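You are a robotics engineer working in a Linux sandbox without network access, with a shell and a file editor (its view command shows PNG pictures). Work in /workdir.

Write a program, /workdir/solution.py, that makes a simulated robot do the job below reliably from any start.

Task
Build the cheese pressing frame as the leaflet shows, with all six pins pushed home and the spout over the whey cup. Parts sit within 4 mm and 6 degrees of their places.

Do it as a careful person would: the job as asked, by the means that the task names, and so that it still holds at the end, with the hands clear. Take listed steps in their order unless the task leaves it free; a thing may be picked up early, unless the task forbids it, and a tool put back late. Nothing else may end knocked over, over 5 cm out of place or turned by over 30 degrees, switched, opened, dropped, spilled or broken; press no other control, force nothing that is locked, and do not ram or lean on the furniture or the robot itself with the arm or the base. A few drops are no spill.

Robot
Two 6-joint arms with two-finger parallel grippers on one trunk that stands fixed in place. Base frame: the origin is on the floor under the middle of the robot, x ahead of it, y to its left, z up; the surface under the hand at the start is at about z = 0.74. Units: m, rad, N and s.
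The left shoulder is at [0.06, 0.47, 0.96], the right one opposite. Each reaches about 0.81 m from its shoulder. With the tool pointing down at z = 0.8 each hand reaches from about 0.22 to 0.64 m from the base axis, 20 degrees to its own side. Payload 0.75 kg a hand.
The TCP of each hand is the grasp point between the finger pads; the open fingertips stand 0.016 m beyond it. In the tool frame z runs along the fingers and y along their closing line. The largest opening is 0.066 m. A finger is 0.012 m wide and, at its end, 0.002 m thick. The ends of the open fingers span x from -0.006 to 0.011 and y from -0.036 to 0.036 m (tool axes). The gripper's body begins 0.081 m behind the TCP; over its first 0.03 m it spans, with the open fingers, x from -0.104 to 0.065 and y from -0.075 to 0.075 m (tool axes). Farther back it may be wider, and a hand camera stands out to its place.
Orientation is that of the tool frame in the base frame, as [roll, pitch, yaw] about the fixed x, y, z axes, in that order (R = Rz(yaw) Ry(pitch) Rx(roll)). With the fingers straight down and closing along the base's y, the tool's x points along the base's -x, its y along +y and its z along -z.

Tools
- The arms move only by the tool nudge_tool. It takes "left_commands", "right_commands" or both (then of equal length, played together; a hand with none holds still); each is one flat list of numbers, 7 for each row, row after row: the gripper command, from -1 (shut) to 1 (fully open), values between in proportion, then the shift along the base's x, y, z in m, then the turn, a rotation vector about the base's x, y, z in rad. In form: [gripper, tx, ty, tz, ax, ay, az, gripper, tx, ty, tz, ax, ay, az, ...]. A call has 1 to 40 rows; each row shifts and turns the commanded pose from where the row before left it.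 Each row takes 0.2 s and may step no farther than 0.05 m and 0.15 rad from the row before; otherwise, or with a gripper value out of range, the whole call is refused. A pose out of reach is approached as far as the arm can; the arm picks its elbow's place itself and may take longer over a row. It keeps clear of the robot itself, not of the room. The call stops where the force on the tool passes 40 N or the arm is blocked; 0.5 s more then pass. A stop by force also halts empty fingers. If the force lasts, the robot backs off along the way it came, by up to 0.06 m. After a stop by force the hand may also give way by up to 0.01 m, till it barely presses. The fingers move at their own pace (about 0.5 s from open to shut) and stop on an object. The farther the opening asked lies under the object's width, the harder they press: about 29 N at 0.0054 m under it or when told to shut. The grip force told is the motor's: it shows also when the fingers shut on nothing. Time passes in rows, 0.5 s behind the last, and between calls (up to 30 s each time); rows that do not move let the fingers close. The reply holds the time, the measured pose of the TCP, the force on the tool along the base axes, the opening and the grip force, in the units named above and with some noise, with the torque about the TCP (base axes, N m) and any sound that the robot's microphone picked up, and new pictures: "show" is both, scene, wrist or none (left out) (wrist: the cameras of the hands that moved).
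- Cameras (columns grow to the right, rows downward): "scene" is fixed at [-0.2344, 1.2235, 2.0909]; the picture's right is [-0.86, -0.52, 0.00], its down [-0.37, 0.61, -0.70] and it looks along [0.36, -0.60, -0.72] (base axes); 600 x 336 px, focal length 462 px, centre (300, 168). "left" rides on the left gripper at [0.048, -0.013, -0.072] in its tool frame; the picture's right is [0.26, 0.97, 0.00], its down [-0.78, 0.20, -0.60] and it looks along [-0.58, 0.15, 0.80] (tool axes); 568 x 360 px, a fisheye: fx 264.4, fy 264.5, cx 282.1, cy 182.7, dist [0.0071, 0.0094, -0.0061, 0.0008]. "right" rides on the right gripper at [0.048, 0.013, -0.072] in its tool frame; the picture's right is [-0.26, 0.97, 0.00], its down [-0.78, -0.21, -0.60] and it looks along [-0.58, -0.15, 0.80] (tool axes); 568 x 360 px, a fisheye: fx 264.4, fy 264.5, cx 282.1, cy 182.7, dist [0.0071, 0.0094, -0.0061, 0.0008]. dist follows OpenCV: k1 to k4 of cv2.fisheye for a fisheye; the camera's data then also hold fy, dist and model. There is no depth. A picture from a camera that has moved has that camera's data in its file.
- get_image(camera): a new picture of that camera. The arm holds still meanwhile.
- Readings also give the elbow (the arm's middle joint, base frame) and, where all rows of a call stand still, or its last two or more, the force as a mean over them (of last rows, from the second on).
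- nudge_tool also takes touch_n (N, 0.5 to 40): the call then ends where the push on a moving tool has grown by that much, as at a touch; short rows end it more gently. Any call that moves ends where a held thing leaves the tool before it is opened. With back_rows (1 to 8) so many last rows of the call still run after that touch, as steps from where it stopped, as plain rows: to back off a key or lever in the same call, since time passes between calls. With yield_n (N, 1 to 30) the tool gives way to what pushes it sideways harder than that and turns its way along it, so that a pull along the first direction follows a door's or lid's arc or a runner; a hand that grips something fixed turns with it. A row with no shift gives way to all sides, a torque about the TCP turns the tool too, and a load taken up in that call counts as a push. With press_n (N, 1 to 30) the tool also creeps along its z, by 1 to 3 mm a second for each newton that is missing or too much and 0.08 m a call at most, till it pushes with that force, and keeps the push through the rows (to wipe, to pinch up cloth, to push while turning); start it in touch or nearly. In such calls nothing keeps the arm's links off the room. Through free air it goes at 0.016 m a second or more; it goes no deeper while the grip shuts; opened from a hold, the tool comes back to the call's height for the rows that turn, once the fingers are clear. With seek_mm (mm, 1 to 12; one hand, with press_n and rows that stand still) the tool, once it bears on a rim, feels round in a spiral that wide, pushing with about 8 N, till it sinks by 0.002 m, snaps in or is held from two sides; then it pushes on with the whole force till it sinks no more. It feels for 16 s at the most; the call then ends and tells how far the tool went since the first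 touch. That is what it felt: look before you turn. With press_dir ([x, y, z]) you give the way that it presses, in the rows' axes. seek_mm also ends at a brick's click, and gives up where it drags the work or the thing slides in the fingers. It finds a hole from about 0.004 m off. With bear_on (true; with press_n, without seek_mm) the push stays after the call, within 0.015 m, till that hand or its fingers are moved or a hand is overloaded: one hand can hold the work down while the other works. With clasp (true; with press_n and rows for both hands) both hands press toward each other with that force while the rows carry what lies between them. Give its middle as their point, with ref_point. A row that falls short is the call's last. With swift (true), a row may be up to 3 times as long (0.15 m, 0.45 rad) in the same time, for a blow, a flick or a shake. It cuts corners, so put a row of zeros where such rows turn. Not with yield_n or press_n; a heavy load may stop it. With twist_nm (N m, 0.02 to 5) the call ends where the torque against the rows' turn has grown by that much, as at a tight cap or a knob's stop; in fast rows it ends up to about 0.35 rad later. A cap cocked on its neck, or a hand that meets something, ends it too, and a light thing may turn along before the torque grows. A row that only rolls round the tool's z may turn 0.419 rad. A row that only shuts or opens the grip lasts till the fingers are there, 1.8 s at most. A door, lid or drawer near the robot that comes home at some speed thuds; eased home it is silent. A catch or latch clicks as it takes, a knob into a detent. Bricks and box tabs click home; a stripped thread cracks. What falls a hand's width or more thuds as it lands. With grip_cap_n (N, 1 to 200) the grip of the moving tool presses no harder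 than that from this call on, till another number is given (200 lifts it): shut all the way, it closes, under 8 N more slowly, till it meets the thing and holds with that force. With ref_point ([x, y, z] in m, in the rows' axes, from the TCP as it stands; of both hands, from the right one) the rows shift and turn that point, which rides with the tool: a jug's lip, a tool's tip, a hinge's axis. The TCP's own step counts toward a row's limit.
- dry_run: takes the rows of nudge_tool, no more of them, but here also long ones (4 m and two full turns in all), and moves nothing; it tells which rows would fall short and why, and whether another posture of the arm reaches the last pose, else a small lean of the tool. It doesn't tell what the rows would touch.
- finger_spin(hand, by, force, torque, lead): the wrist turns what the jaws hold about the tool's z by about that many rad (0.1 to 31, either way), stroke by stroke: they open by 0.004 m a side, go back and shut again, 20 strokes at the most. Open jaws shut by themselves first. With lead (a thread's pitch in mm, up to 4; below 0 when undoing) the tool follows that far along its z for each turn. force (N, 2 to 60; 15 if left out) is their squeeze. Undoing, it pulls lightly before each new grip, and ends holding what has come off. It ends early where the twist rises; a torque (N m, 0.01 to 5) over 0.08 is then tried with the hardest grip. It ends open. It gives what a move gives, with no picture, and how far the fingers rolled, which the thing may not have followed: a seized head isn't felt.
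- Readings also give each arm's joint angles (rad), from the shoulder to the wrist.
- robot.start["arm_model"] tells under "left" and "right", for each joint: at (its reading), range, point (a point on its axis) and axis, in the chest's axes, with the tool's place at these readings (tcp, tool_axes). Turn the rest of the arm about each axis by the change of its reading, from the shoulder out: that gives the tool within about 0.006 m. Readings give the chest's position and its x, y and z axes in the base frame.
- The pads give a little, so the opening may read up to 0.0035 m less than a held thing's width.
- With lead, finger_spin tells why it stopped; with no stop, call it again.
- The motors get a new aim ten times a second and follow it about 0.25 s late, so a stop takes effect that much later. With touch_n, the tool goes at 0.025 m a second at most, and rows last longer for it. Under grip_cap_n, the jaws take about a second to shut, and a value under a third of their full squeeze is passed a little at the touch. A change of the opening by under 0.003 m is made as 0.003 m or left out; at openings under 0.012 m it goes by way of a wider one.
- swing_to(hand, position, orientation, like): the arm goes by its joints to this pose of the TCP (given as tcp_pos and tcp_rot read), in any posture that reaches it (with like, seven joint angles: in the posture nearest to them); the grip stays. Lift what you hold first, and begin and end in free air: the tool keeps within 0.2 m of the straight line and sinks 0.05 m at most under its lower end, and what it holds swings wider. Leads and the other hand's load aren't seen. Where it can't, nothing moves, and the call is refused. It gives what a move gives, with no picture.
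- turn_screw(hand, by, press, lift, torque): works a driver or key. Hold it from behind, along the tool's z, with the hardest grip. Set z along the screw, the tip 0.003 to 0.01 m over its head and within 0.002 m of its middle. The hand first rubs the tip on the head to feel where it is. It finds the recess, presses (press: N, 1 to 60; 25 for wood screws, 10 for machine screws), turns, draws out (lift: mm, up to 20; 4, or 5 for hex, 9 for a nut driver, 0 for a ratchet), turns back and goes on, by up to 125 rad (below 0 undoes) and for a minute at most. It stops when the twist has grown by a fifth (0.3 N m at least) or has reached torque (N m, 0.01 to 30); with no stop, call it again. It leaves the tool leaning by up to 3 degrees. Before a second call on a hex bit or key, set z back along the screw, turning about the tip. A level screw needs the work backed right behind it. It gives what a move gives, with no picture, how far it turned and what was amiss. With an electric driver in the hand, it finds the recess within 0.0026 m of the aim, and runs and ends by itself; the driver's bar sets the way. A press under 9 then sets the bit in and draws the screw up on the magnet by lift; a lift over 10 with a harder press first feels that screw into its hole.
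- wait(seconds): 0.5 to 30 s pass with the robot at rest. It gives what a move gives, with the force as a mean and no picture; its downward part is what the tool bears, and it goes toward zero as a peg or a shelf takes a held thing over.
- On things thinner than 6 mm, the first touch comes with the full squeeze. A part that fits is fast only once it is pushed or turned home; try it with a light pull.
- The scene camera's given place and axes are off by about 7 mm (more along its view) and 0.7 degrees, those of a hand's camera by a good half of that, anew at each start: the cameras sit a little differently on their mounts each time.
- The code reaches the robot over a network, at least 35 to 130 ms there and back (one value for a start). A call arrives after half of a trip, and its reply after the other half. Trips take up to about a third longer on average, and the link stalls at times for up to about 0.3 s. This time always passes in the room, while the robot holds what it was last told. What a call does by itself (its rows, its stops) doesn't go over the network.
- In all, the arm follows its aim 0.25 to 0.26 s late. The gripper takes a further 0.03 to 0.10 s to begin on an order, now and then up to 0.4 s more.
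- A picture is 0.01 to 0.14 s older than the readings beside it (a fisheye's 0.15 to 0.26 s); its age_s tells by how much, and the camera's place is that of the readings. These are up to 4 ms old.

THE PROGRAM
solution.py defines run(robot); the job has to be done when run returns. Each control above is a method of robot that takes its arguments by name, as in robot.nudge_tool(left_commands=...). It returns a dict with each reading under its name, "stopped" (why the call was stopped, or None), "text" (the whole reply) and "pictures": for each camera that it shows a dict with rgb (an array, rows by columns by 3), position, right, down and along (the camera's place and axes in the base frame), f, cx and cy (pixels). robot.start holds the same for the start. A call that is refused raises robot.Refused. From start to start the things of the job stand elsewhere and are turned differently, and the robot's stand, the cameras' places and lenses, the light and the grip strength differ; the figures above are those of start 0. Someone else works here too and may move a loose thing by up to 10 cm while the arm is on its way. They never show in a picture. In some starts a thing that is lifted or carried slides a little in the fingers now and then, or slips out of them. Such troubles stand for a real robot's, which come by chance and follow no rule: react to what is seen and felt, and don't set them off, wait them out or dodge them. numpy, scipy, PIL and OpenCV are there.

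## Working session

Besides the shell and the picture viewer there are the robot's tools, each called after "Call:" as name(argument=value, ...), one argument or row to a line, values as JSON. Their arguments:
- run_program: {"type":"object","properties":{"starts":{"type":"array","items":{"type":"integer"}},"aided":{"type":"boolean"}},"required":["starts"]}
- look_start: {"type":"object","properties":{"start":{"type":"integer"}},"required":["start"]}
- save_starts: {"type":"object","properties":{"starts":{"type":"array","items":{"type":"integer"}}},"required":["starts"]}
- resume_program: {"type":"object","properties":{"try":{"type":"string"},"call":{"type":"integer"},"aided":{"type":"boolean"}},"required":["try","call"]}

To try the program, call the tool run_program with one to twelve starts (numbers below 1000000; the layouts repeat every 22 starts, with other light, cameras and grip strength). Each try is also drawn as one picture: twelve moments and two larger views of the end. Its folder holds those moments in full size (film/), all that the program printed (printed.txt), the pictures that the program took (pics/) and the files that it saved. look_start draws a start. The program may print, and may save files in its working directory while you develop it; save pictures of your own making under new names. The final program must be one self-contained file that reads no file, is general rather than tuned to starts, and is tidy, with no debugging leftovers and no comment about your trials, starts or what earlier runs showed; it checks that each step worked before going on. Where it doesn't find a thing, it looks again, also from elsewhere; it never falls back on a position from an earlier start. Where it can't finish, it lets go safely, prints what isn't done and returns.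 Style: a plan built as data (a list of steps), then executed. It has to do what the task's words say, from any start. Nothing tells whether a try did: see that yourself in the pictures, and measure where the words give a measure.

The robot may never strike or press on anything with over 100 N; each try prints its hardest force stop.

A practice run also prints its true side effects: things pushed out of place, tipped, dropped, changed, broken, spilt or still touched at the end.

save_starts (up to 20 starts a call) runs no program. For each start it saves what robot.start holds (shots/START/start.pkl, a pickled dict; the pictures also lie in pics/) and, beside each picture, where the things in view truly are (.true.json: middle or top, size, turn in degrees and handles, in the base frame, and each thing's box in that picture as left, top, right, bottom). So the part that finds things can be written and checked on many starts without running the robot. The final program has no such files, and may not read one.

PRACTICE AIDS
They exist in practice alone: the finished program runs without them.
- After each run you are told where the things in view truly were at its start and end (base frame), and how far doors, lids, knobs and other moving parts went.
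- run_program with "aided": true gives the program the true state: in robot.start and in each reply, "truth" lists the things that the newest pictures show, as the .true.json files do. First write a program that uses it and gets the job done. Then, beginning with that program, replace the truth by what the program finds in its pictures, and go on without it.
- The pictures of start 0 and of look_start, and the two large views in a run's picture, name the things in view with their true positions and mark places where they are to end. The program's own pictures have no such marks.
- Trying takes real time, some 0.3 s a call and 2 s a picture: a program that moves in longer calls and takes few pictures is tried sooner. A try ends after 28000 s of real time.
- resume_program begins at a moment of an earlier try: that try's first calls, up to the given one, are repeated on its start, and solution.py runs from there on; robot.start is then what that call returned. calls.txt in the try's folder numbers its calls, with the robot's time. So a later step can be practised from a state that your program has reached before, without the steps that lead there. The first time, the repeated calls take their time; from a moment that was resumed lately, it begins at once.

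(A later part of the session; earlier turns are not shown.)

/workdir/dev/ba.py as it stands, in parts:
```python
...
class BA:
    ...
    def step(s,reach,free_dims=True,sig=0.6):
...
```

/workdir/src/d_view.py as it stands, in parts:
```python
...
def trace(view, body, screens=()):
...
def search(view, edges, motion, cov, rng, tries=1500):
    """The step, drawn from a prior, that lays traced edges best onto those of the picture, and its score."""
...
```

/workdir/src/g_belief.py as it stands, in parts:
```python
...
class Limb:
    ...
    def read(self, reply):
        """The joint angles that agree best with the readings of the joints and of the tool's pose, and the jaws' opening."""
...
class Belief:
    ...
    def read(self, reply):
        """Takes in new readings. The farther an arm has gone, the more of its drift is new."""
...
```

```bash
cd /workdir; cat src/l_motion.py
```

```text
# ---------------------------------------------------------------- moving a hand

class Setback(Exception):
    """Something has not gone as planned. The belief tells where things stand, and the step is planned anew."""


class Hand:
    """Moves one arm to true poses. A joint stands still while its aim is within a band round it, which the rows make up for."""

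    STIFFNESS = np.array([50, 240, 220, 55, 40, 10])
    PLAY = np.array([2.6, 5.0, 7.8, 2.2, 3.2, 2.3]) * 1e-3
    PLAY_BY_REACH = np.array([0, 21, 3, 0, 0, 0]) * 1e-3
    SAG_BY_REACH = np.array([0, 37, 28, 46, 16, 0]) * 1e-3
    RUN_UP = np.array([5, 14, 12]) * 1e-3

    def __init__(self, robot, belief, side):
        self.robot, self.belief, self.side, self.limb = robot, belief, side, belief.limbs[side]
        self.bias, self.play, self.ways, self.opening, self.parked = np.zeros(6), self.PLAY, np.zeros(6), MAX_GAP, False
        self.aim, self.vague = self.band(self.limb.joints)[0], False
        self.wary = False       # after a stop, the next journey is a slow one

    def band(self, joints):
        """The middle and the half width of the aims at which the joints stay where they are."""
        reach = self.limb.chain.jacobian(joints)[2]
        return joints + self.bias + self.SAG_BY_REACH * reach, self.play + self.PLAY_BY_REACH * np.abs(reach)

    def call(self, rows, **options):
        """Sends rows of steps, and takes in the readings."""
        order = 2 * self.opening / MAX_GAP - 1
        commands = [float(value) for row in rows for value in (order, *row)]
        reply = self.robot.nudge_tool(**{self.side + "_commands": commands}, **options)
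        self.belief.read(reply)
        self.parked = False
        if reply["stopped"]:
            self.aim, self.bias = self.limb.joints.copy(), np.zeros(6)
        return reply

    def drive(self, rows, ways=None):
        """Runs rows to their end. Told which way each joint was driven through free air, it checks where they have got to."""
        rows, start, before = rows + [np.zeros(6)], self.limb.joints, self.ways
        self.ways = np.zeros(6)
        for first in range(0, len(rows), 40):
            stopped = self.wary = self.call(rows[first:first + 40])["stopped"]
            if stopped:
                raise Setback(f"the {self.side} arm was stopped: {stopped}")
        if ways is not None:
            self.settle(ways, before, self.limb.joints - start)

    def settle(self, ways, before, change):
        """Finds the bands anew. What stays the same from place to place is an error of the aim itself."""
        middle, play = self.band(self.limb.joints)
        slack, far, self.vague = self.aim - middle, min(np.abs(change).max() / 0.6 + self.vague, 1), False
        error = slack - np.where(ways == 0, np.clip(slack, -play, play), ways * play)
        if np.linalg.norm(self.limb.chain.jacobian(self.limb.joints)[:3] @ error) > (9 + 30 * far) * MM:
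            self.relax()
            self.aim = self.band(self.limb.joints)[0]
            raise Setback(f"the {self.side} arm was held up")
        self.ways = np.where(ways * change > 1e-3, ways, 0)
        widening = 0.06 * (self.ways * before < 0) * (far < 0.17) * np.clip(error * ways, -self.PLAY, self.PLAY)
        bias = self.bias + error - widening * ways
        self.bias, self.play = np.clip(bias * (1 - 0.45 * far), -0.035, 0.035), self.play + widening
        self.aim = self.aim + self.bias - bias

    def rows_to(self, aim):
        step = step_to(self.limb.chain.pose(self.aim), self.limb.chain.pose(aim))
        count = int(max(np.linalg.norm(step[:3]) / 0.048, np.linalg.norm(step[3:]) / 0.145)) + 1
        self.aim = aim
        return [step / count] * count

    def follow(self, path):
        """Runs through rows of joint readings."""
        at, rows, ways = self.limb.joints, [], np.zeros(6)
        for joints in path:
            change = np.where(np.abs(joints - at) > 0.4e-3, joints - at, 0)
            at, ways = at + change, np.where(change == 0, ways, np.sign(change))
            middle, play = self.band(at)
            rows += self.rows_to(middle + ways * play)
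        self.drive(rows, ways)

    def relax(self):
        """Stops pushing."""
        self.drive(self.rows_to(self.band(self.limb.joints)[0]))

    def travel(self, goal, exact=False):
        """Goes to true joint angles by a free route. To be exact, it takes stock shortly before the end."""
        limb, scene = self.limb, Scene(self.belief, self.side)
        corners = scene.route(goal, limb.gap)
        if corners is None and np.minimum(*scene.room(limb.joints + limb.offsets, limb.gap, scene.load())) < 8 * MM:
            self.escape()
            corners = scene.route(goal, limb.gap)
        if corners is None:
            raise Setback(f"the {self.side} arm has no free route")
        path = []
        for start, end in zip(corners, corners[1:]):
            span = np.linalg.norm((end - start) * (0.55, 0.55, 0.45, 0.2, 0.25, 0.2))
            shares = np.linspace(0, 1, int(span / (0.004 if self.wary else 0.026)) + 3)[1:, None]
            shares = 0.5 * shares + 0.25 * (1 - np.cos(np.pi * shares))
            path += [*(start + shares * (end - start)), end]
        path = np.array(path) - limb.offsets
        for leg in np.split(path, [-6] if len(path) > 14 and exact else []):
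            self.follow(leg)

    def travel_to(self, tool):
        self.travel(self.limb.chain.solve(tool)[0], True)

    def check_reach(self, joints):
        if not np.isfinite(self.limb.chain.strain(joints, 0.016)).all():
            raise Setback(f"the {self.side} arm cannot reach")

    def glide(self, goal, stride=6 * MM):
        """Goes straight to a true pose."""
        limb, start = self.limb, self.limb.tool()
        step = step_to(start, goal)
        count = int(max(np.linalg.norm(step[:3]), 0.2 * np.linalg.norm(step[3:])) / stride) + 1
        path = limb.chain.solve(np.array([nudged(start, step * share) for share in np.arange(count + 1) / count]))
        path = limb.joints + path[1:] - path[0]
        self.check_reach(path[count // 2:])
        self.follow([limb.joints + np.clip(path[0] - limb.joints, -0.5e-3, 0.5e-3), *path])

    def escape(self):
        """Gets out of a tight place."""
        goal = Scene(self.belief, self.side).way_out(self.limb.gap)
        if goal is None:
            raise Setback(f"the {self.side} hand has no way out")
        self.glide(goal)

    def pull_in(self):
        """Slides a held part over the table toward the shoulder, as far as there is room. Returns whether there was any."""
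        limb, scene, tool = self.limb, Scene(self.belief, self.side), self.limb.tool()
        inward = unit((limb.chain.shoulder - tool[:3, 3]) * (1, 1, 0))
        shifts = (rz(np.array([0, 20, -20, 40, -40]) * DEG) @ inward)[:, None] * np.arange(8, 90, 8)[:, None] * MM
        strain, joints = strains(limb, np.array([[shifted(tool, shift) for shift in lane] for lane in shifts]))
        room = scene.room(joints.reshape(-1, 6), limb.gap, scene.load())[1].reshape(strain.shape)
        gain = np.logical_and.accumulate(np.isfinite(strain) & (joints[..., 4] > 0.22) & (room > 3 * MM), 1) * (shifts @ inward)
        if gain.max() > 10 * MM:
            self.glide(shifted(tool, shifts.reshape(-1, 3)[gain.argmax()]), 2 * MM)
        return gain.max() > 10 * MM

    def sink(self):
        """Goes straight down for as long as there is room."""
        scene, poses = Scene(self.belief, self.side), [shifted(self.limb.tool(), -drop * EZ) for drop in np.arange(0, 0.5, 3 * MM)]
        room = np.minimum(*scene.room(self.limb.chain.solve(poses), self.limb.gap, scene.load()))
        self.glide(poses[np.argmax(room < 0)])

    def back_off(self, distance):
        """Draws the hand back along its fingers if it can, and else by another way."""
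        try:
            self.glide(backed(self.limb.tool(), distance))
        except Setback:
            self.escape()

    def run_up(self, goal, natural):
        """A shift much like the natural one, from which each large joint has some way to go to the goal, and one way only."""
        chain = self.limb.chain
        start, end = chain.solve(np.array([shifted(goal, natural), goal]))
        leads = np.array(list(itertools.product(*[[lead] if abs(lead) > least else [least, -least]
                                                  for lead, least in zip(start - end, self.RUN_UP)], [0], [0], [0])))
        shifts = chain.links(end + leads)[2] - chain.links(end)[2]
        return shifts[np.argmin(np.linalg.norm(shifts - natural, axis=1) - 0.9 * shifts @ unit(natural))]

    def steer(self, goal, point, way, free=True):
        """Brings a point of the hand to where it is at a goal pose, finely across the way. A plain shift does this best."""
        limb, tool = self.limb, self.limb.tool()
        tolerance = spread(np.array([0.3, 0.3, 0.9]) * MM, 2 * DEG, np.column_stack([*across(way), way]))
        scale = np.linalg.cholesky(np.linalg.inv(tolerance)).T @ leverage(tool[:3, 3], point)
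        miss, effects = scale @ step_to(tool, goal), scale @ limb.chain.jacobian(limb.joints + limb.offsets)
        middle, play = self.band(limb.joints)
        rates, slack = np.linalg.inv(limb.chain.jacobian(self.aim))[:, :3], self.aim - middle
        shift = self.miss(goal, point)
        for wide in np.array([5, 2, 0.7, 0.25]) * MM:
            shifts = np.vstack([shift, self.belief.rng.normal(shift, wide, (400, 3))])
            slacks = slack + shifts @ rates.T
            kept = np.clip(slacks, -play, play)
            doubts = 0.12 * np.abs(kept - np.clip(slack, -play, play)) * np.linalg.norm(effects, axis=0)
            best = np.argmin(((miss - (slacks - kept) @ effects.T) ** 2 + doubts ** 2).sum(1))
            shift, change = shifts[best], (slacks - kept)[best]
        self.aim = limb.chain.near(shifted(limb.chain.pose(self.aim), shift), self.aim)
        count = int(np.linalg.norm(shift) / (4.5 * MM)) + 1
        self.drive([np.append(shift / count, np.zeros(3))] * count, np.sign(change) * (np.abs(change) > 0.7e-3) if free else None)

    def miss(self, goal, point):
        """The shift that a point of the hand still has to make."""
        return point - carry(self.limb.tool() @ inverse(goal), point)

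    def close_in(self, goal, point, way, shares, tolerance):
        """Steers to a goal pose by shares of what is left, and on until it is met closely enough across the way."""
        for share in shares:
            rest = (share - 1) * self.miss(goal, point)
            self.steer(shifted(goal, rest), point + rest, way)
        for slack in (1, 1.15, 1.4, 1.8):
            miss = self.miss(goal, point)
            if np.linalg.norm(np.cross(miss, way)) < slack * tolerance and abs(miss @ way) < 2.5 * MM:
                return
            self.steer(goal, point, way)

    def push(self, goal, force):
        """Heads for a true pose in touch with something. Each joint is aimed beyond it by as much as the force will bend it."""
        limb = self.limb
        start, end, beyond = limb.chain.solve(np.array([limb.tool(), goal, shifted(goal, force * MM)]))
        self.check_reach(limb.joints + end - start)
        ways = np.clip((beyond - start) / 1e-3, -1, 1)
        here, there = (middle + ways * play for middle, play in map(self.band, (limb.joints, limb.joints + end - start)))
        taking_up = self.rows_to(np.where(ways * (here - self.aim) > 0, here, self.aim))
        lean = force @ limb.chain.jacobian(end)[:3] / self.STIFFNESS
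        self.drive(taking_up + [row / 2 for row in self.rows_to(there + lean) * 2])

    def slide(self, line, way, goal, most, level, wiggle=0.0):
        """Pushes down a line to a height, as hard as that takes, up to the most. Returns the height reached.

        The line gives the tool's pose and its leading point for a height. The arm is softer on a level line, so the stages
        are shorter there. Where it sticks on the way, the hand tries a wiggle to each side.
        """
        give = ((way @ self.limb.chain.jacobian(self.limb.joints)[:3]) ** 2 / self.STIFFNESS).sum()
        asides = [sign * wiggle * axis for axis in across(way) for sign in (1, -1)]
        height, force, easy, aside, untried = -self.miss(*line(0)) @ way, 0.4, True, np.zeros(3), 4
        for _ in range(36):
            stage = height - np.clip((height + 1 * MM) * easy, 1.5 * MM, (8 if level else 16) * MM)
            stage = goal if stage < goal + 2 * MM * easy else stage
            if stage < 0:
                force = max(force, min(most, 3 if level else 1.5))
            self.push(shifted(line(stage)[0], aside), -force * way)
            before, height = height, -self.miss(*line(0)) @ way
            stuck = height > before - 0.7 * MM
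            easy, untried = not stuck and height < stage + 2.5 * MM, untried if stuck else 4
            if stage == goal and height < goal + 2.5 * MM:
                break
            if stuck and wiggle and untried and force > 0.4 * most and height > 4.5 * MM:
                asides, aside, untried = asides[1:] + asides[:1], asides[0], untried - 1
            elif stuck and force >= most:
                break
            else:
                force = np.clip(1.6 * force + 1 if stuck else force + (height - stage) / give, 0.4, most)
        return height

    def dip(self, line, way, goal):
        """Feels its way down a line to a height, and stops at the first sign of being held up."""
        start = height = stage = -self.miss(*line(0)) @ way
        while height > goal and (height < stage + 3.5 * MM or stage > start - 6 * MM):
            stage -= 2.5 * MM
            self.steer(*line(stage), way, False)
            height = -self.miss(*line(0)) @ way

    def seek(self, direction, force):
        """Feels round for an opening, and pushes into it."""
        reply = self.call([np.zeros(6)] * 3, press_n=force, seek_mm=4, press_dir=[float(value) for value in direction])
        if not reply["stopped"]:
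            chain, (middle, play) = self.limb.chain, self.band(self.limb.joints)
            effects = direction @ chain.jacobian(self.limb.joints)[:3]
            depth = np.abs(effects) @ play + force * effects ** 2 @ (1 / self.STIFFNESS)
            self.aim, self.vague = chain.near(shifted(chain.pose(middle), depth * direction), self.aim), True

    def jaws(self, opening, **options):
        self.opening = opening
        self.call([np.zeros(6)] * 3, **options)

    def park(self):
        if not self.parked:
            self.travel(self.limb.chain.solve(frame([0.28, -0.5 * self.limb.chain.sign, 1.02], DOWN))[0])
            self.parked = True
```

```bash
cd /workdir; cat dev/tr.sh; cat dev/tail.py; bash dev/tr.sh 077_start58 1040 1100 | cut -c1-220 | head -90
```

```text
# tr.sh RUN [from] [to] : compact trace
awk -v a=${2:-0} -v b=${3:-99999} '$1>=a && $1<=b' /workdir/runs/$1*/trace.txt | grep -v -E "^[0-9]+ +(jaws [1-9]|bring $|fit $|enter $|poke $|/bring -> )" | sed -E 's/ -> None//; s/ +/ /g; s/\[ /[/g; s/ \]/]/g' | cut -c1-170


# ======== development wrapper
import pickle, time, zlib, base64, traceback, io, copy
np.set_printoptions(precision=1, suppress=True, linewidth=200)
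LOG = []; CK = {}; STATE = dict(calls=0, depth=0, rt=0.0, pics=0)
def say(*a): LOG.append(dict(kind='say', call=STATE['calls'], text=' ' * STATE['depth'] + ' '.join(map(str, a))))
class Spy:
    def __init__(s, robot): s.robot = robot; s.start = robot.start; s.Refused = robot.Refused
    def __getattr__(s, name):
        f = getattr(s.robot, name)
        def g(**kw):
            t = time.time(); r = f(**kw); STATE['rt'] += time.time() - t; STATE['calls'] += 1
            e = dict(kind=name, rt=time.time() - t, call=STATE['calls'], kw=kw, r={k: v for k, v in r.items() if k not in ('pictures',) and (k != 'text' or r.get('stopped') or len(kw) > 1)})
            if name == 'get_image':
                p = dict(r['pictures'][kw['camera']]); p['rgb'] = cv2.imencode('.png', np.ascontiguousarray(p['rgb']))[1]; e['pic'] = p; STATE['pics'] += 1
            LOG.append(e); return r
        return g
def pack(shop):
    b = shop.belief
    d = dict(cov=b.cov, limbs={s: {k: v for k, v in vars(l).items() if k != 'chain'} for s, l in b.limbs.items()},
             things=[{**vars(t), 'grip': t.grip and vars(t.grip), 'misses': ()} for t in b.things], seen=np.packbits(b.table.seen), bare=np.packbits(b.table.bare),
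             hands={s: {k: v for k, v in vars(h).items() if k not in ('robot', 'belief', 'limb')} for s, h in shop.hands.items()},
             parts={k: b.things.index(t) for k, t in shop.parts.items()}, calls=STATE['calls'], fresh=1, top=b.table.top, beyond=b.table.beyond and b.table.beyond[0].pose)
    return zlib.compress(pickle.dumps(d))
def unpack(shop, blob):
    d = pickle.loads(zlib.decompress(blob)); b = shop.belief; b.cov = d['cov']
    for s in SIDES: vars(b.limbs[s]).update(d['limbs'][s]); vars(shop.hands[s]).update({k: v for k, v in d['hands'][s].items() if k != 'play' or d.get('fresh')})
    b.things = []
    for t in d['things']:
        x = Thing(t['kind'], t['pose'], t['slot']); vars(x).update(t); x.grip = t['grip'] and Grip(**t['grip']); b.things.append(x)
    for k in ('seen', 'bare'): setattr(b.table, k, np.unpackbits(d[k])[:b.table.seen.size].reshape(b.table.seen.shape).astype(bool))
    if b.of_kind('base'): b.table.place_fixtures(b.of_kind('base')[0].pose[:3, 3]); b.table.outline(b.known()); b.table.top, b.table.beyond = (d['top'], [Body(SHAPES['neighbour'], d['beyond'])]) if d.get('top') is not None else (b.table.top, b.table.beyond)
    shop.parts = {k: b.things[i] for k, i in d['parts'].items()}; STATE['calls'] = d['calls']
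def brief(x):
    if isinstance(x, Hand): return x.side
    if isinstance(x, (Thing, Step)): return x.kind
    if isinstance(x, Mouth): return '@' + x.mate
    if isinstance(x, Hold): return f'{x.side} c{x.cost:.1f}+{x.grip.cost:.1f} w{x.grip.width*1e3:.0f} gap{x.gap*1e3:.0f} z{np.round(x.grip.tool[:3,2]*100).astype(int)} x{np.round(x.grip.tool[:3,0]*100).astype(int)} at{np.round(x.grip.tool[:3,3]*1e3).astype(int)}' + ' MK' * x.grip.makeshift
    if isinstance(x, Berth): return str(x.pose[:3, 3] * 100)
    if isinstance(x, Move): return 'NO MOVE' if x.pick is None else f'move {x.thing.kind} {x.cost:.1f}' + (' via ' + brief(x.spot) if x.spot else '')
    if isinstance(x, dict): return ' '.join(t.kind.replace(' ', '')[:6] + '-' * (not v) for t, v in x.items() if v is not None)
    if isinstance(x, (float, np.floating)): return f'{x*1e3:.1f}m' if abs(x) < 0.1 else f'{x:.2f}'
    if isinstance(x, np.ndarray): return str(x * 100) if x.shape == (3,) else ''
    if isinstance(x, (list, tuple)): return '(' + ' '.join(map(brief, x)) + ')' if isinstance(x, tuple) else ''
    return str(x)
def traced(cls, name, extra=None, pre=False):
    f = getattr(cls, name)
    def g(self, *a, **k):
        head = name + ' ' + ' '.join(map(brief, a if name in ('take', 'put', 'next_move', 'jaws') else a[2:3] if name == 'slide' else ()))
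        if pre: say(head); head = '/' + name
        STATE['depth'] += 1
        try: r = f(self, *a, **k)
        except Exception as e:
            STATE['depth'] -= 1; say(head, '!!', repr(e)[:150]); raise
        STATE['depth'] -= 1
        if pre is None and STATE['depth'] > 1: return r
        if not pre or r is not None or extra: say(head, '->', brief(r), extra(self, *a) if extra else '')
        return r
    setattr(cls, name, g)
_look = Lookout.look
def look(self, side, *a, **k):
    b = self.belief; n = [t for t in b.things if not t.lost]; before = pack(self) if KEEP_LOOKS else None; held = b.held(side); h0 = held and held.pose; t0 = b.limbs[side].tool()
    r = _look(self, side, *a, **k)
    LOG.append(dict(kind='snap', call=STATE['calls'], side=side, before=before, camera=b.camera(side), tools={s: (l.tool(), l.gap) for s, l in b.limbs.items()},
                    things=[(t.kind, b.pose(t), r.get(t), t.holder) for t in b.things if not t.lost]))
    say('look', side[0], sum(v is True for v in r.values()), *['-' + t.kind for t, v in r.items() if v is False], *([f'held:{r.get(held)}'] if held else []), *['NEW ' + t.kind for t in b.things if not t.lost and t not in n], *['LOST ' + t.kind for t in n if t.lost],
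        'dtool', step_to(t0, b.limbs[side].tool())[:3] * 1e3, *(['dheld', step_to(h0, held.pose) * [1e3, 1e3, 1e3, 57, 57, 57]] if held else []))
    return r
Lookout.look = look
_drive = Hand.drive
def drive(self, rows, ways=None):
    e = dict(kind='drive', side=self.side, q0=self.limb.joints.copy(), centre0=self.bias.copy(), aim=self.aim.copy(), n=len(rows), ways=ways)
    _drive(self, rows, ways); e.update(q1=self.limb.joints.copy(), centre1=self.bias + e['aim'] - self.aim, bias=self.bias.copy(), call=STATE['calls']); LOG.append(e)
Hand.drive = drive
def lastF(s):
    r = next(e for e in LOG[::-1] if e['kind'] == 'nudge_tool')['r']; return f"F{np.array(r[s + '_wrist_force'])}"
def err(self, goal, point=None, *a):
    t = self.limb.tool(); point = goal[:3, 3] if not isinstance(point, np.ndarray) else point
    return f"err{leverage(goal[:3, 3], point) @ step_to(goal, t) * [1e3, 1e3, 1e3, 57, 57, 57]}"
def seated(self, thing, step, *a):
    if thing.holder: return ''
    st = self.seat(step); c = thing.shape.ball[0]; d = step_to(st.pose, thing.pose)
    return f"off{(carry(thing.pose, c) - carry(st.pose, c)) * 1e3} rot{d[3:] * 57} h{self.height(thing, step) * 1e3:.1f}"
for _n in ('take', 'put', 'bring', 'survey', 'enter', 'flatten', 'gauge', 'find_anew'): traced(Workshop, _n, pre=True)
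traced(Workshop, 'review', lambda s, h, t, st, *a: seated(s, t, st))
for _n in ('fit',): traced(Workshop, _n, pre=True)
for _n in ('next_move',): traced(Workshop, _n)
traced(Workshop, 'steady', pre=True); traced(Workshop, 'hold_up', pre=True); traced(Workshop, 'lower', pre=True); traced(Hand, 'slide'); traced(Workshop, 'poke', pre=True)
traced(Hand, 'push', lambda s, g, f: f'{np.linalg.norm(f):.1f}N ' + err(s, g))
traced(Hand, 'jaws', lambda s, *a: f'{s.limb.gap*1e3:.1f}')
for _n in ('steer', 'glide', 'travel_to'): traced(Hand, _n, err)
traced(Hand, 'escape', pre=True); traced(Hand, 'dip', pre=True)
traced(Hand, 'seek', lambda s, *a: ' '.join(l[:90] for l in LOG[-1]['r']['text'].split('\n') if 'touch' in l or 'stopped' in l))
_advance = Workshop.advance
class Until(Exception): pass
def advance(self, step):
    if UNTIL in self.parts: raise Until
    CK[STATE['calls']] = pack(self); say('==== STEP', step.name, 'call', STATE['calls']); STEPLOG.append(f"{step.name.replace(' ', '')[:9]}@{STATE['calls']}")
    try: _advance(self, step); STATE['noway'] = 0
    except Setback as e:
        say('SETBACK', e); STATE['noway'] = STATE.get('noway', 0) + 1 if 'no way' in str(e) else 0
        if STATE['noway'] >= 2: print(step.name, e); raise Until
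        raise
Workshop.advance = advance; STEPLOG = []
def run(robot):
    t0 = time.time(); spy = Spy(robot)
    if RESUME:
        pictures = dict(robot.start.get('pictures') or {})
        for s in SIDES: pictures[s] = dict(rgb=np.zeros((8, 8, 3)), f=1, cx=0, cy=0, position=[0, 0, 0], right=EX, down=EY, along=EZ)
        spy.start = {**START, 'pictures': pictures}
    LOG.append(dict(kind='start', start={k: v for k, v in spy.start.items() if k != 'pictures'}))
    shop = Workshop(spy)
    try:
        if RESUME: unpack(shop, base64.b64decode(RESUME))
        else: shop.prepare()
        try: shop.work(); CK[STATE['calls']] = pack(shop); say('==== RECHECK'); STEPLOG.append(f"recheck@{STATE['calls']}"); shop.recheck()
        except Hopeless as e: print('HOPELESS', e)
        CK[STATE['calls']] = pack(shop); shop.withdraw()
    except Until: pass
    except Exception:
        print(traceback.format_exc()[-500:])
    CK[STATE['calls']] = pack(shop)
    print(f"calls {STATE['calls']} pics {STATE['pics']} real {time.time() - t0:.0f} s, in calls {STATE['rt']:.0f} s; {' '.join(STEPLOG)}")
    pickle.dump(dict(log=LOG, ck=CK), open('log.pkl', 'wb'))
    open('trace.txt', 'w').write(''.join(f"{e['call']} {e['text']}\n" for e in LOG if e['kind'] == 'say'))
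Workshop.TRIES = 14
1040 push 0.4N err[0.3 -0. -0.7 -0.1 0. -0.2]
1041 push 0.4N err[0.2 -0.2 -1.5 -0.1 0. -0.1]
1042 push 1.5N err[-0.2 -0.3 -2. -0.1 -0.1 -0.1]
1042 slide -1.0m -> -3.0m 
1044 look r 12 held:True dtool [-0.2 0.9 0.1] dheld [-0. 0. -0. -0.2 -0.5 -0.]
1046 glide err[0.7 0.2 6.7 0.6 -0.6 -0.3]
1047 look r 11 dtool [-0. 1.9 0.5]
1047 review -> True off[-0.1 -1.2 -2.6] rot[1.1 -0.1 0.] h-2.6
1047 ==== STEP middling weight call 1047
1047 next_move middling weight -> move middling weight 0.4 
1047 take middling weight right c0.0+0.1 w44 gap64 z[0 50 -87] x[0 87 50] at[0 -9 17]
1049 travel_to err[1.1 1.5 3.7 0. -0.3 -0.1]
1051 look r 2 dtool [0.2 -0.2 0.3]
1053 glide err[-0.9 -2. -1. 0.3 0.1 0.5]
1054 look r 2 dtool [0. -0.2 0.]
1055 glide err[1.3 0.5 -0.2 -0.2 -0.1 -0.4]
1056 steer err[0. 0.1 0.7 -0.1 -0. -0.6]
1057 steer err[-1.4 0.6 0.6 -0.1 0. -0.5]
1058 jaws 0.0m 43.3
1059 glide err[-1. -1.6 -1.9 -0.2 0. 0.]
1060 look r 2 held:True dtool [0.1 -0.2 -0.1] dheld [0.6 -0.3 0.4 0.6 0.4 0.4]
1062 travel_to err[-0.4 1.2 0.1 0.3 0. 0.2]
1063 look r 11 held:True dtool [-0.3 2.1 -0.3] dheld [0. -0. 0.1 0.1 -0.2 0.1]
1064 glide err[0.4 -1.2 2.1 -0.1 -0.2 0.1]
1065 look r 12 held:True dtool [-0. 0.8 -0.3] dheld [0. -0. 0. 0.1 0. 0.]
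1066 steer err[0.3 -0.7 -0.4 -0.1 -0.5 -0.1]
1067 steer err[0.9 -0.4 1.2 0.3 -0.7 -0.2]
1068 steer err[-0.8 -0.1 -1.7 0.3 -0.7 -0.1]
1069 steer err[-0.9 0. -1.7 0.4 -0.8 0.]
1070 steer err[0.6 -0.4 -1.1 0.7 -1. 0.3]
1071 push 0.4N err[-0.4 0.8 3.8 0.5 -0.4 0.]
1072 push 2.0N err[0.6 0.8 1.8 0.3 -0.3 -0.1]
1073 push 2.5N err[1. 1.8 0.8 0.5 -0.2 -0.3]
1074 push 2.5N err[1.2 1.4 3.3 0.4 -0.1 -0.5]
1074 slide 37.5m -> 40.8m 
1075 look r 10 held:True dtool [-0.3 -0.1 0.] dheld [-0. -0. -0. 0. -0.2 0.]
1076 push 0.4N err[4.5 1.8 15.2 1.8 -0.9 -0.8]
1077 push 1.6N err[0.4 1.5 2.7 0.5 -0.2 -0.3]
1078 push 3.6N err[0.3 1. 0.9 0.3 -0.1 -0.2]
1079 push 3.6N err[0.8 0.2 1.2 0.3 -0.2 -0.4]
1080 push 3.6N err[-1.6 0.4 2.5 0.4 -0.1 -0.2]
1081 push 3.6N err[0.5 0.8 1.3 0.3 -0.4 -0.1]
1082 push 3.6N err[-0.3 1.5 1.3 0.3 -0.2 -0.1]
1083 push 6.8N err[-0.6 0.2 0.1 0. 0.3 -0.2]
1084 push 6.8N err[0.5 1.7 8.4 1. -0.4 -0.]
1085 push 7.0N err[-1.4 0.3 1.4 0.4 0.4 -0.4]
1086 push 7.0N err[1.1 -0.1 1.6 0.5 -0.1 -0.4]
1087 push 7.0N err[-1.5 0.2 2.5 0.4 0.1 -0.2]
1088 push 7.0N err[-0.2 -0.5 0.7 0.3 -0.1 -0.3]
1089 push 7.0N err[-0.1 0.6 1.9 0.3 -0.1 -0.1]
1089 slide -1.0m -> 33.2m 
1091 look r 9 -middling weight held:False dtool [-0.3 0.8 -0.2] dheld [0. 0. 0. -0. -0. -0.]
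1093 glide err[-0.2 0.9 6.4 0.7 -0.4 -0.2]
1094 look r 11 -peg -middling weight dtool [-0.5 1.5 0.1]
1097 look r 7 dtool [-0.6 1.8 0.5]
1099 look r 4 dtool [-0.2 1.2 -0.1]
1099 review -> True off[-2.8 -5. -3.2] rot[0.2 0.9 0.] h-3.0
1099 SETBACK the middling weight is not in its place
1099 ==== STEP middling weight call 1099
1099 next_move middling weight -> move middling weight 0.6 
1099 take middling weight right c0.2+0.1 w44 gap64 z[0 50 -87] x[0 -87 -50] at[0 -3 20]
```

```bash
cd /workdir; bash dev/tr.sh 077_start58 956 1040 | grep -v -E "steer|glide|travel_to" | cut -c1-170 | head -70; for r in runs/06[4-9]_* runs/07[3-7]_*; do [ -f $r/trace.txt ] && python3 - $r <<'E'
import sys,re
r=sys.argv[1]; step=None; out=[]
for l in open(r+'/trace.txt'):
    m=re.search(r'==== STEP (.*) call',l)
    if m: step=m.group(1)
    if '==== RECHECK' in l: step=None
    if step and ('weight' in step or step=='peg'):
        if ' slide ' in l: out.append(step[:3]+':'+' '.join(l.split()[2:]).replace('m','').replace(' -> ','>'))
        if ' review ' in l: out.append('R'+re.search(r'off\[.*?\]',l).group(0)[3:] if 'off' in l else 'R?')
print(r[5:], re.sub(' +',' ',' '.join(out)))
E
done
```

```text
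956 look l 14 dtool [-0.1 0.1 -0.3]
956 review -> True off[-1. 0.5 -0.4] rot[-0.1 -2.7 -0.8] h1.0
956 ==== STEP peg call 956
956 next_move peg -> move peg 0.1 
956 take peg right c0.0+0.1 w10 gap30 z[0 37 -93] x[0 93 37] at[0 -5 52]
961 look r 4 dtool [0.2 0.1 0.4]
964 look r 4 dtool [-0.2 -0.2 -0.1]
968 jaws 0.0m 9.7
970 look r 4 held:True dtool [0.1 -0.2 0.5] dheld [0.7 -0.4 -0.6 0.7 -0.3 0.3]
974 look r 16 held:True dtool [-1.1 1.3 -0.5] dheld [0.4 0.1 -0.7 -0.1 -0. -0.]
976 look r 16 held:True dtool [-0.2 0.4 0.2] dheld [-0. 0. -0.1 -0. -0. -0.]
981 push 0.4N err[-0.8 -0.5 -4.4 -0.4 0.3 -0.2]
981 slide 7.2m -> 2.8m 
982 look r 16 held:True dtool [0.4 0.4 0.6] dheld [0.1 0.1 0. -0.1 0. -0.]
983 push 1.5N err[-0.5 -0.3 1.5 -0. 0.3 -0.1]
983 slide -1.0m -> 0.4m 
985 look r 15 held:True dtool [-0.1 0. -0.2] dheld [-0. 0. -0. -0. -0. -0.]
988 look r 17 dtool [-0.4 0.7 -0.6]
991 look r 16 dtool [-0.4 0.8 -0.7]
993 look r 14 dtool [-0.1 1.6 -0.6]
993 review -> True off[-0.5 -0.8 4.2] rot[0.1 -0. -0.] h4.3
993 SETBACK the peg is not in its place
993 ==== STEP peg call 993
993 next_move peg -> move peg 0.1 
993 take peg right c0.0+0.1 w10 gap30 z[0 37 -93] x[0 93 37] at[0 -5 52]
996 look r 16 dtool [-0.8 1.3 -0.5]
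999 look r 16 dtool [-0.2 -0.1 0.4]
1003 jaws 0.0m 9.7
1004 look r 16 held:True dtool [-0.1 0.4 -0.1] dheld [0.5 -0.4 1.5 0.9 -0.3 0.3]
1005 push 1.5N err[-0. -0.8 2.7 0.4 -0.1 -0.1]
1006 push 2.7N err[-0.3 -0.3 0.2 0.2 -0.3 -0.1]
1007 push 2.8N err[0.4 -1.4 0.8 0.1 -0. -0.3]
1007 slide -1.0m -> -0.2m 
1009 look r 15 held:True dtool [-0.5 0.2 0.] dheld [0.9 0.7 0.4 -0.4 0.7 -0.2]
1012 look r 17 dtool [-0.1 0.3 -0.7]
1015 look r 16 dtool [-0.4 0.3 -0.5]
1015 review -> True off[-0.6 -0.6 2.7] rot[0. -0.4 -0.] h2.7
1015 ==== STEP large weight call 1015
1015 next_move large weight -> move large weight 0.1 
1015 take large weight right c0.0+0.1 w54 gap66 z[0 50 -87] x[0 87 50] at[0 -9 17]
1018 look r 1 dtool [-0.1 -0.2 1.1]
1021 look r 1 dtool [0.1 -0.1 0.3]
1025 jaws 0.0m 53.6
1027 look r 1 held:True dtool [0. -0. 0.] dheld [-0.2 -0.3 0.1 0.6 0. 0.4]
1031 look r 12 held:True dtool [-0.9 1.1 0.1] dheld [-0. -0.1 0. 0.2 -0.3 0.1]
1033 look r 14 held:True dtool [0.1 0.3 -0.1] dheld [0. -0. -0. 0.1 0. -0.]
1037 push 0.4N err[-0.2 0.3 -0.6 0.2 -0.1 -0.2]
1037 slide 53.5m -> 52.9m 
1038 look r 11 held:True dtool [0.1 0.4 0.3] dheld [0.1 -0. 0.1 0.1 0.6 0.]
1039 push 0.4N err[-0.7 0.1 -1.4 0.1 -0. -0.2]
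1040 push 0.4N err[0.3 -0. -0.7 -0.1 0. -0.2]
064_start70 peg:7.2>3.9 peg:-1.0>-2.0 R[ 0.3 -0.8 3. ] lar:53.5>52.4 lar:-1.0>-0.6 R[-0.8 -0.9 -4.6] mid:37.5>35.1 mid:-1.0>-0.7 R[0.3 0.2 0.6] sma:21.5>18.0 sma:-1.0>-1.4 R[-0.8 -1. 2.5]
065_start62 peg:7.2>2.3 peg:-1.0>-1.0 R[-0.3 0.1 1.9] lar:53.5>51.3 lar:-1.0>-5.2 R[-0.5 -1.3 -2.8] mid:37.5>35.7 mid:-1.0>-1.1 R[0.4 0.2 0.7] sma:21.5>17.1 sma:-1.0>0.3 R[0.1 0.2 0.2]
065_start63 peg:7.2>1.7 peg:-1.0>0.0 R[-0.7 -0.3 2.4] lar:53.5>53.9 lar:-1.0>-4.4 R[ 0. -0.7 -2. ] mid:37.5>36.3 mid:-1.0>-2.9 R[ 0.2 -0.1 -1.8] sma:21.5>19.8 sma:-1.0>-2.5 R[-0.2 0. -1.7]
066_start104 peg:7.2>4.4 peg:-1.0>-0.9 R[-1. -0.6 0.6] lar:53.5>48.0 lar:-1.0>-4.0 R[ 0. 0. -0.8] mid:37.5>39.0 mid:-1.0>-1.5 R[ 0.1 -0.2 -1.2] sma:21.5>19.2 sma:-1.0>-0.7 R[0.3 0.1 0.1]
067_start111 peg:7.2>1.8 peg:-1.0>0.1 R[-0.7 -0.8 2.2] lar:53.5>50.5 lar:-1.0>-4.5 R[ 0.2 -0.4 -4.7] mid:37.5>37.0 mid:-1.0>-4.1 R[-0.5 0.3 -2.1] sma:21.5>23.8 sma:-1.0>-3.1 R[ 0. -0.3 -0.7]
067_start57 peg:7.2>3.9 peg:-1.0>-3.1 R[ 0.2 -0. 3. ] lar:53.5>50.9 lar:-1.0>-5.0 R[-0.6 -0.3 -3.2] mid:37.5>33.8 mid:-1.0>-3.9 R[-0.4 0.3 -0.5] sma:21.5>18.3 sma:-1.0>-0.6 R[-0.3 -0. -0.8]
067_start66 peg:7.2>6.5 peg:-1.0>-1.1 R[-0.2 -1.1 0.7] lar:53.5>54.9 lar:-1.0>-2.7 R[ 0. -0.7 -1.2] mid:37.5>38.7 mid:-1.0>-0.5 R[-0. -0.2 -0.3] sma:21.5>16.0 sma:-1.0>-1.1 R[ 0.5 -0. -0.3]
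068_start49 
068_start51 peg:7.2>4.7 peg:-1.0>0.4 R[-0.6 -0.8 1. ] lar:53.5>52.3 lar:-1.0>-3.1 R[-0.6 -0.8 -2.3] mid:37.5>36.2 mid:-1.0>-2.5 R[ 0.1 -0. 0.1] sma:21.5>19.6 sma:-1.0>-0.7 R[-0.5 0. 0.5]
068_start69 peg:7.2>5.4 peg:-1.0>-2.3 R[-1. -1.4 0.9] lar:53.5>47.6 lar:-1.0>-5.1 R[-0.3 -0.3 -2.4] mid:37.5>27.9 mid:-1.0>-2.9 R[ 0.3 -0.3 -0.4] sma:21.5>16.8 sma:-1.0>-0.1 R[ 0.4 -0.2 -0.2]
069_start49 
073_start52 peg:7.2>1.6 peg:-1.0>-0.9 R[-0.2 -0.8 2.2] lar:53.5>52.8 lar:-1.0>-3.4 R[-0.4 -1.6 -3.7] mid:37.5>35.4 mid:-1.0>-3.3 R[ 1.2 -3.3 11.4] R[-0.2 -0.8 0.1] sma:21.5>17.1 sma:-1.0>-0.1 R[-0.4 0. -0.1]
073_start53 peg:7.2>4.7 peg:-1.0>-3.0 R[-0.6 -0.9 0.2] lar:53.5>50.3 lar:-1.0>-3.7 R[-0.1 -0.1 -1. ] mid:37.5>34.5 mid:-1.0>-1.2 R[ 0.5 -0.1 -0.2] sma:21.5>20.3 sma:-1.0>-0.4 R[-0.1 -0.3 -0.8]
074_start54 peg:7.2>3.7 peg:-1.0>-1.7 R[-0.1 -0.2 2.1] lar:53.5>54.2 lar:-1.0>-1.3 R[-0.5 -0.4 -2.7] mid:37.5>35.1 mid:-1.0>-3.3 R[-0.8 -0.4 -1.6] sma:21.5>18.3 sma:-1.0>-2.0 R[-0.7 0.4 1.4]
074_start55 
075_start55 
076_start55 
077_start56 peg:7.2>5.2 peg:-1.0>-1.3 R[-0. -1. 0.8] lar:53.5>53.5 lar:-1.0>-2.8 R[-0.1 -0.7 -1.4] mid:37.5>37.3 mid:-1.0>-2.2 R[ 0.2 -0.3 -1.6] sma:21.5>15.6 sma:-1.0>-0.1 R[-0.2 -0.3 -1.2]
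077_start58 peg:7.2>2.8 peg:-1.0>0.4 R[-0.5 -0.8 4.2] peg:-1.0>-0.2 R[-0.6 -0.6 2.7] lar:53.5>52.9 lar:-1.0>-3.0 R[-0.1 -1.2 -2.6] mid:37.5>40.8 mid:-1.0>33.2 R[-2.8 -5. -3.2]
```

```bash
cd /workdir; python3 - <<'E'
import re,glob,collections
H=collections.defaultdict(list); F=collections.Counter(); N=collections.Counter()
for r in sorted(glob.glob('runs/06[4-9]_*')+glob.glob('runs/07[0-7]_*')):
    try: L=open(r+'/trace.txt').read().split('\n')
    except: continue
    step=None; last=None; held=None
    for l in L:
        m=re.search(r'==== STEP (.*) call',l)
        if m: step=m.group(1); last=None
        if '==== RECHECK' in l: step=None
        if not step: continue
        m=re.search(r'slide (-1.0m|0.5m) -> (\S+)m',l)
        if m: last=float(m.group(2))
        m=re.search(r'held:(\w+)',l)
        if m: held=m.group(1)
        if ' review ' in l and last is not None:
            H[step].append(last); N[step]+=1; F[step]+=held=='False'; last=None
for k,v in H.items(): print(k, N[k], 'watchFalse',F[k], sorted(v)[-5:])
E
grep -n "def unit" -A4 src/a_geom.py; grep -n "weight\|peg" src/e_parts.py src/i_grips.py src/h_finder.py src/k_planner.py src/g_belief.py| cut -c1-200
```

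```text
short post 19 watchFalse 1 [0.7, 0.8, 0.9, 0.9, 1.1]
tall post 16 watchFalse 0 [1.4, 1.7, 2.0, 2.0, 2.1]
right socket pin 15 watchFalse 0 [2.2, 2.3, 2.5, 2.6, 3.0]
left socket pin 15 watchFalse 0 [2.7, 2.7, 2.7, 3.0, 3.0]
cup 15 watchFalse 0 [1.3, 1.4, 1.4, 1.5, 1.7]
dish 15 watchFalse 0 [1.6, 1.6, 1.7, 1.8, 1.9]
mould 15 watchFalse 0 [-0.5, -0.5, -0.0, 0.2, 1.0]
follower 15 watchFalse 0 [1.0, 1.3, 1.3, 2.1, 4.2]
guide bar 16 watchFalse 0 [1.2, 1.2, 1.2, 1.2, 1.6]
right bar pin 14 watchFalse 0 [0.6, 1.0, 2.4, 3.6, 4.7]
left bar pin 14 watchFalse 0 [0.4, 0.5, 0.6, 0.7, 1.0]
plunger 14 watchFalse 0 [0.6, 0.6, 0.8, 1.0, 1.4]
lever 15 watchFalse 0 [-0.2, 0.0, 1.0, 1.2, 1.4]
pivot pin 15 watchFalse 0 [0.7, 0.9, 1.0, 1.1, 27.2]
plunger pin 14 watchFalse 0 [-0.1, -0.1, 0.0, 0.0, 2.6]
peg 15 watchFalse 0 [-0.2, 0.0, 0.1, 0.4, 0.4]
large weight 14 watchFalse 0 [-3.0, -2.8, -2.7, -1.3, -0.6]
middling weight 14 watchFalse 1 [-1.2, -1.1, -0.7, -0.5, 33.2]
small weight 13 watchFalse 1 [-0.4, -0.1, -0.1, -0.1, 0.3]
28:def unit(v):
29-    v = np.asarray(v, float)
30-    return v / (np.linalg.norm(v, axis=-1, keepdims=True) + 1e-12)
31-
32-
src/e_parts.py:159:    "peg": round_shape(1.5, (0, 15.2, 5.1, 0), (15.2, 19, 14.8, 0), (19, 80.5, 5.2, 0)),
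src/e_parts.py:160:    "large weight": round_shape(2, (0, 16, 27, 6.2)), "middling weight": round_shape(2, (0, 16, 22, 6.2)),
src/e_parts.py:161:    "small weight": round_shape(2, (0, 16, 17, 6.2)),
src/i_grips.py:111:    "peg": ([*round_grips(48, 10.4, 12, 62), *grips_at((0, 0, 52), EX, EY, 10.4, 6, {-40: 1.3, -30: 1.4, -18: 1.6, 0: 2})], spins(2, 24)),
src/i_grips.py:112:    "large weight": (round_grips(8, 54, 5.7, 10), spins(2, 24)),
src/i_grips.py:113:    "middling weight": (round_grips(8, 44, 5.7, 10), spins(2, 24)),
src/i_grips.py:114:    "small weight": (round_grips(8, 34, 5.7, 10), spins(2, 24)),
src/h_finder.py:60:        """How far its pose may differ from a supposed one on the table. Pins, the peg and what has fallen may lie on other things."""
src/h_finder.py:61:        height, tilt = (6, 10) if fallen or self.name == "pin" else (3, 0.5) if self.name == "peg" else (0.3, 0.3)
src/h_finder.py:70:    Kind("follower", "blue", 0), Kind("cup", "yellow", 0), Kind("peg", "yellow", 0), Kind("large weight", "dark", 0),
src/h_finder.py:71:    Kind("middling weight", "dark", 0), Kind("small weight", "dark", 0),
src/h_finder.py:74:TOPPLED = Kind("peg", "yellow", 360, ry(8.9 * DEG) @ LYING)
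src/h_finder.py:280:            return (agreement(self.view, edges, stick.shape.sections)[0] - 0.4) * edges.weights.sum()
src/k_planner.py:41:SAG = frame([0, 0, -0.5 * MM], ry(-2.5 * DEG))      # of a pin in its hole, under the weight of its knob
src/g_belief.py:51:        weights = 0.55e-3 / np.repeat([0.25 * MM, 1e-3], 3)
src/g_belief.py:52:        jacobian, miss = self.chain.jacobian(joints) * weights[:, None], step_to(self.chain.pose(joints), pose) * weights
src/g_belief.py:152:                  if not thing.lost and not (thing.kind in FIXED and kind in ("pin", "peg"))]
```

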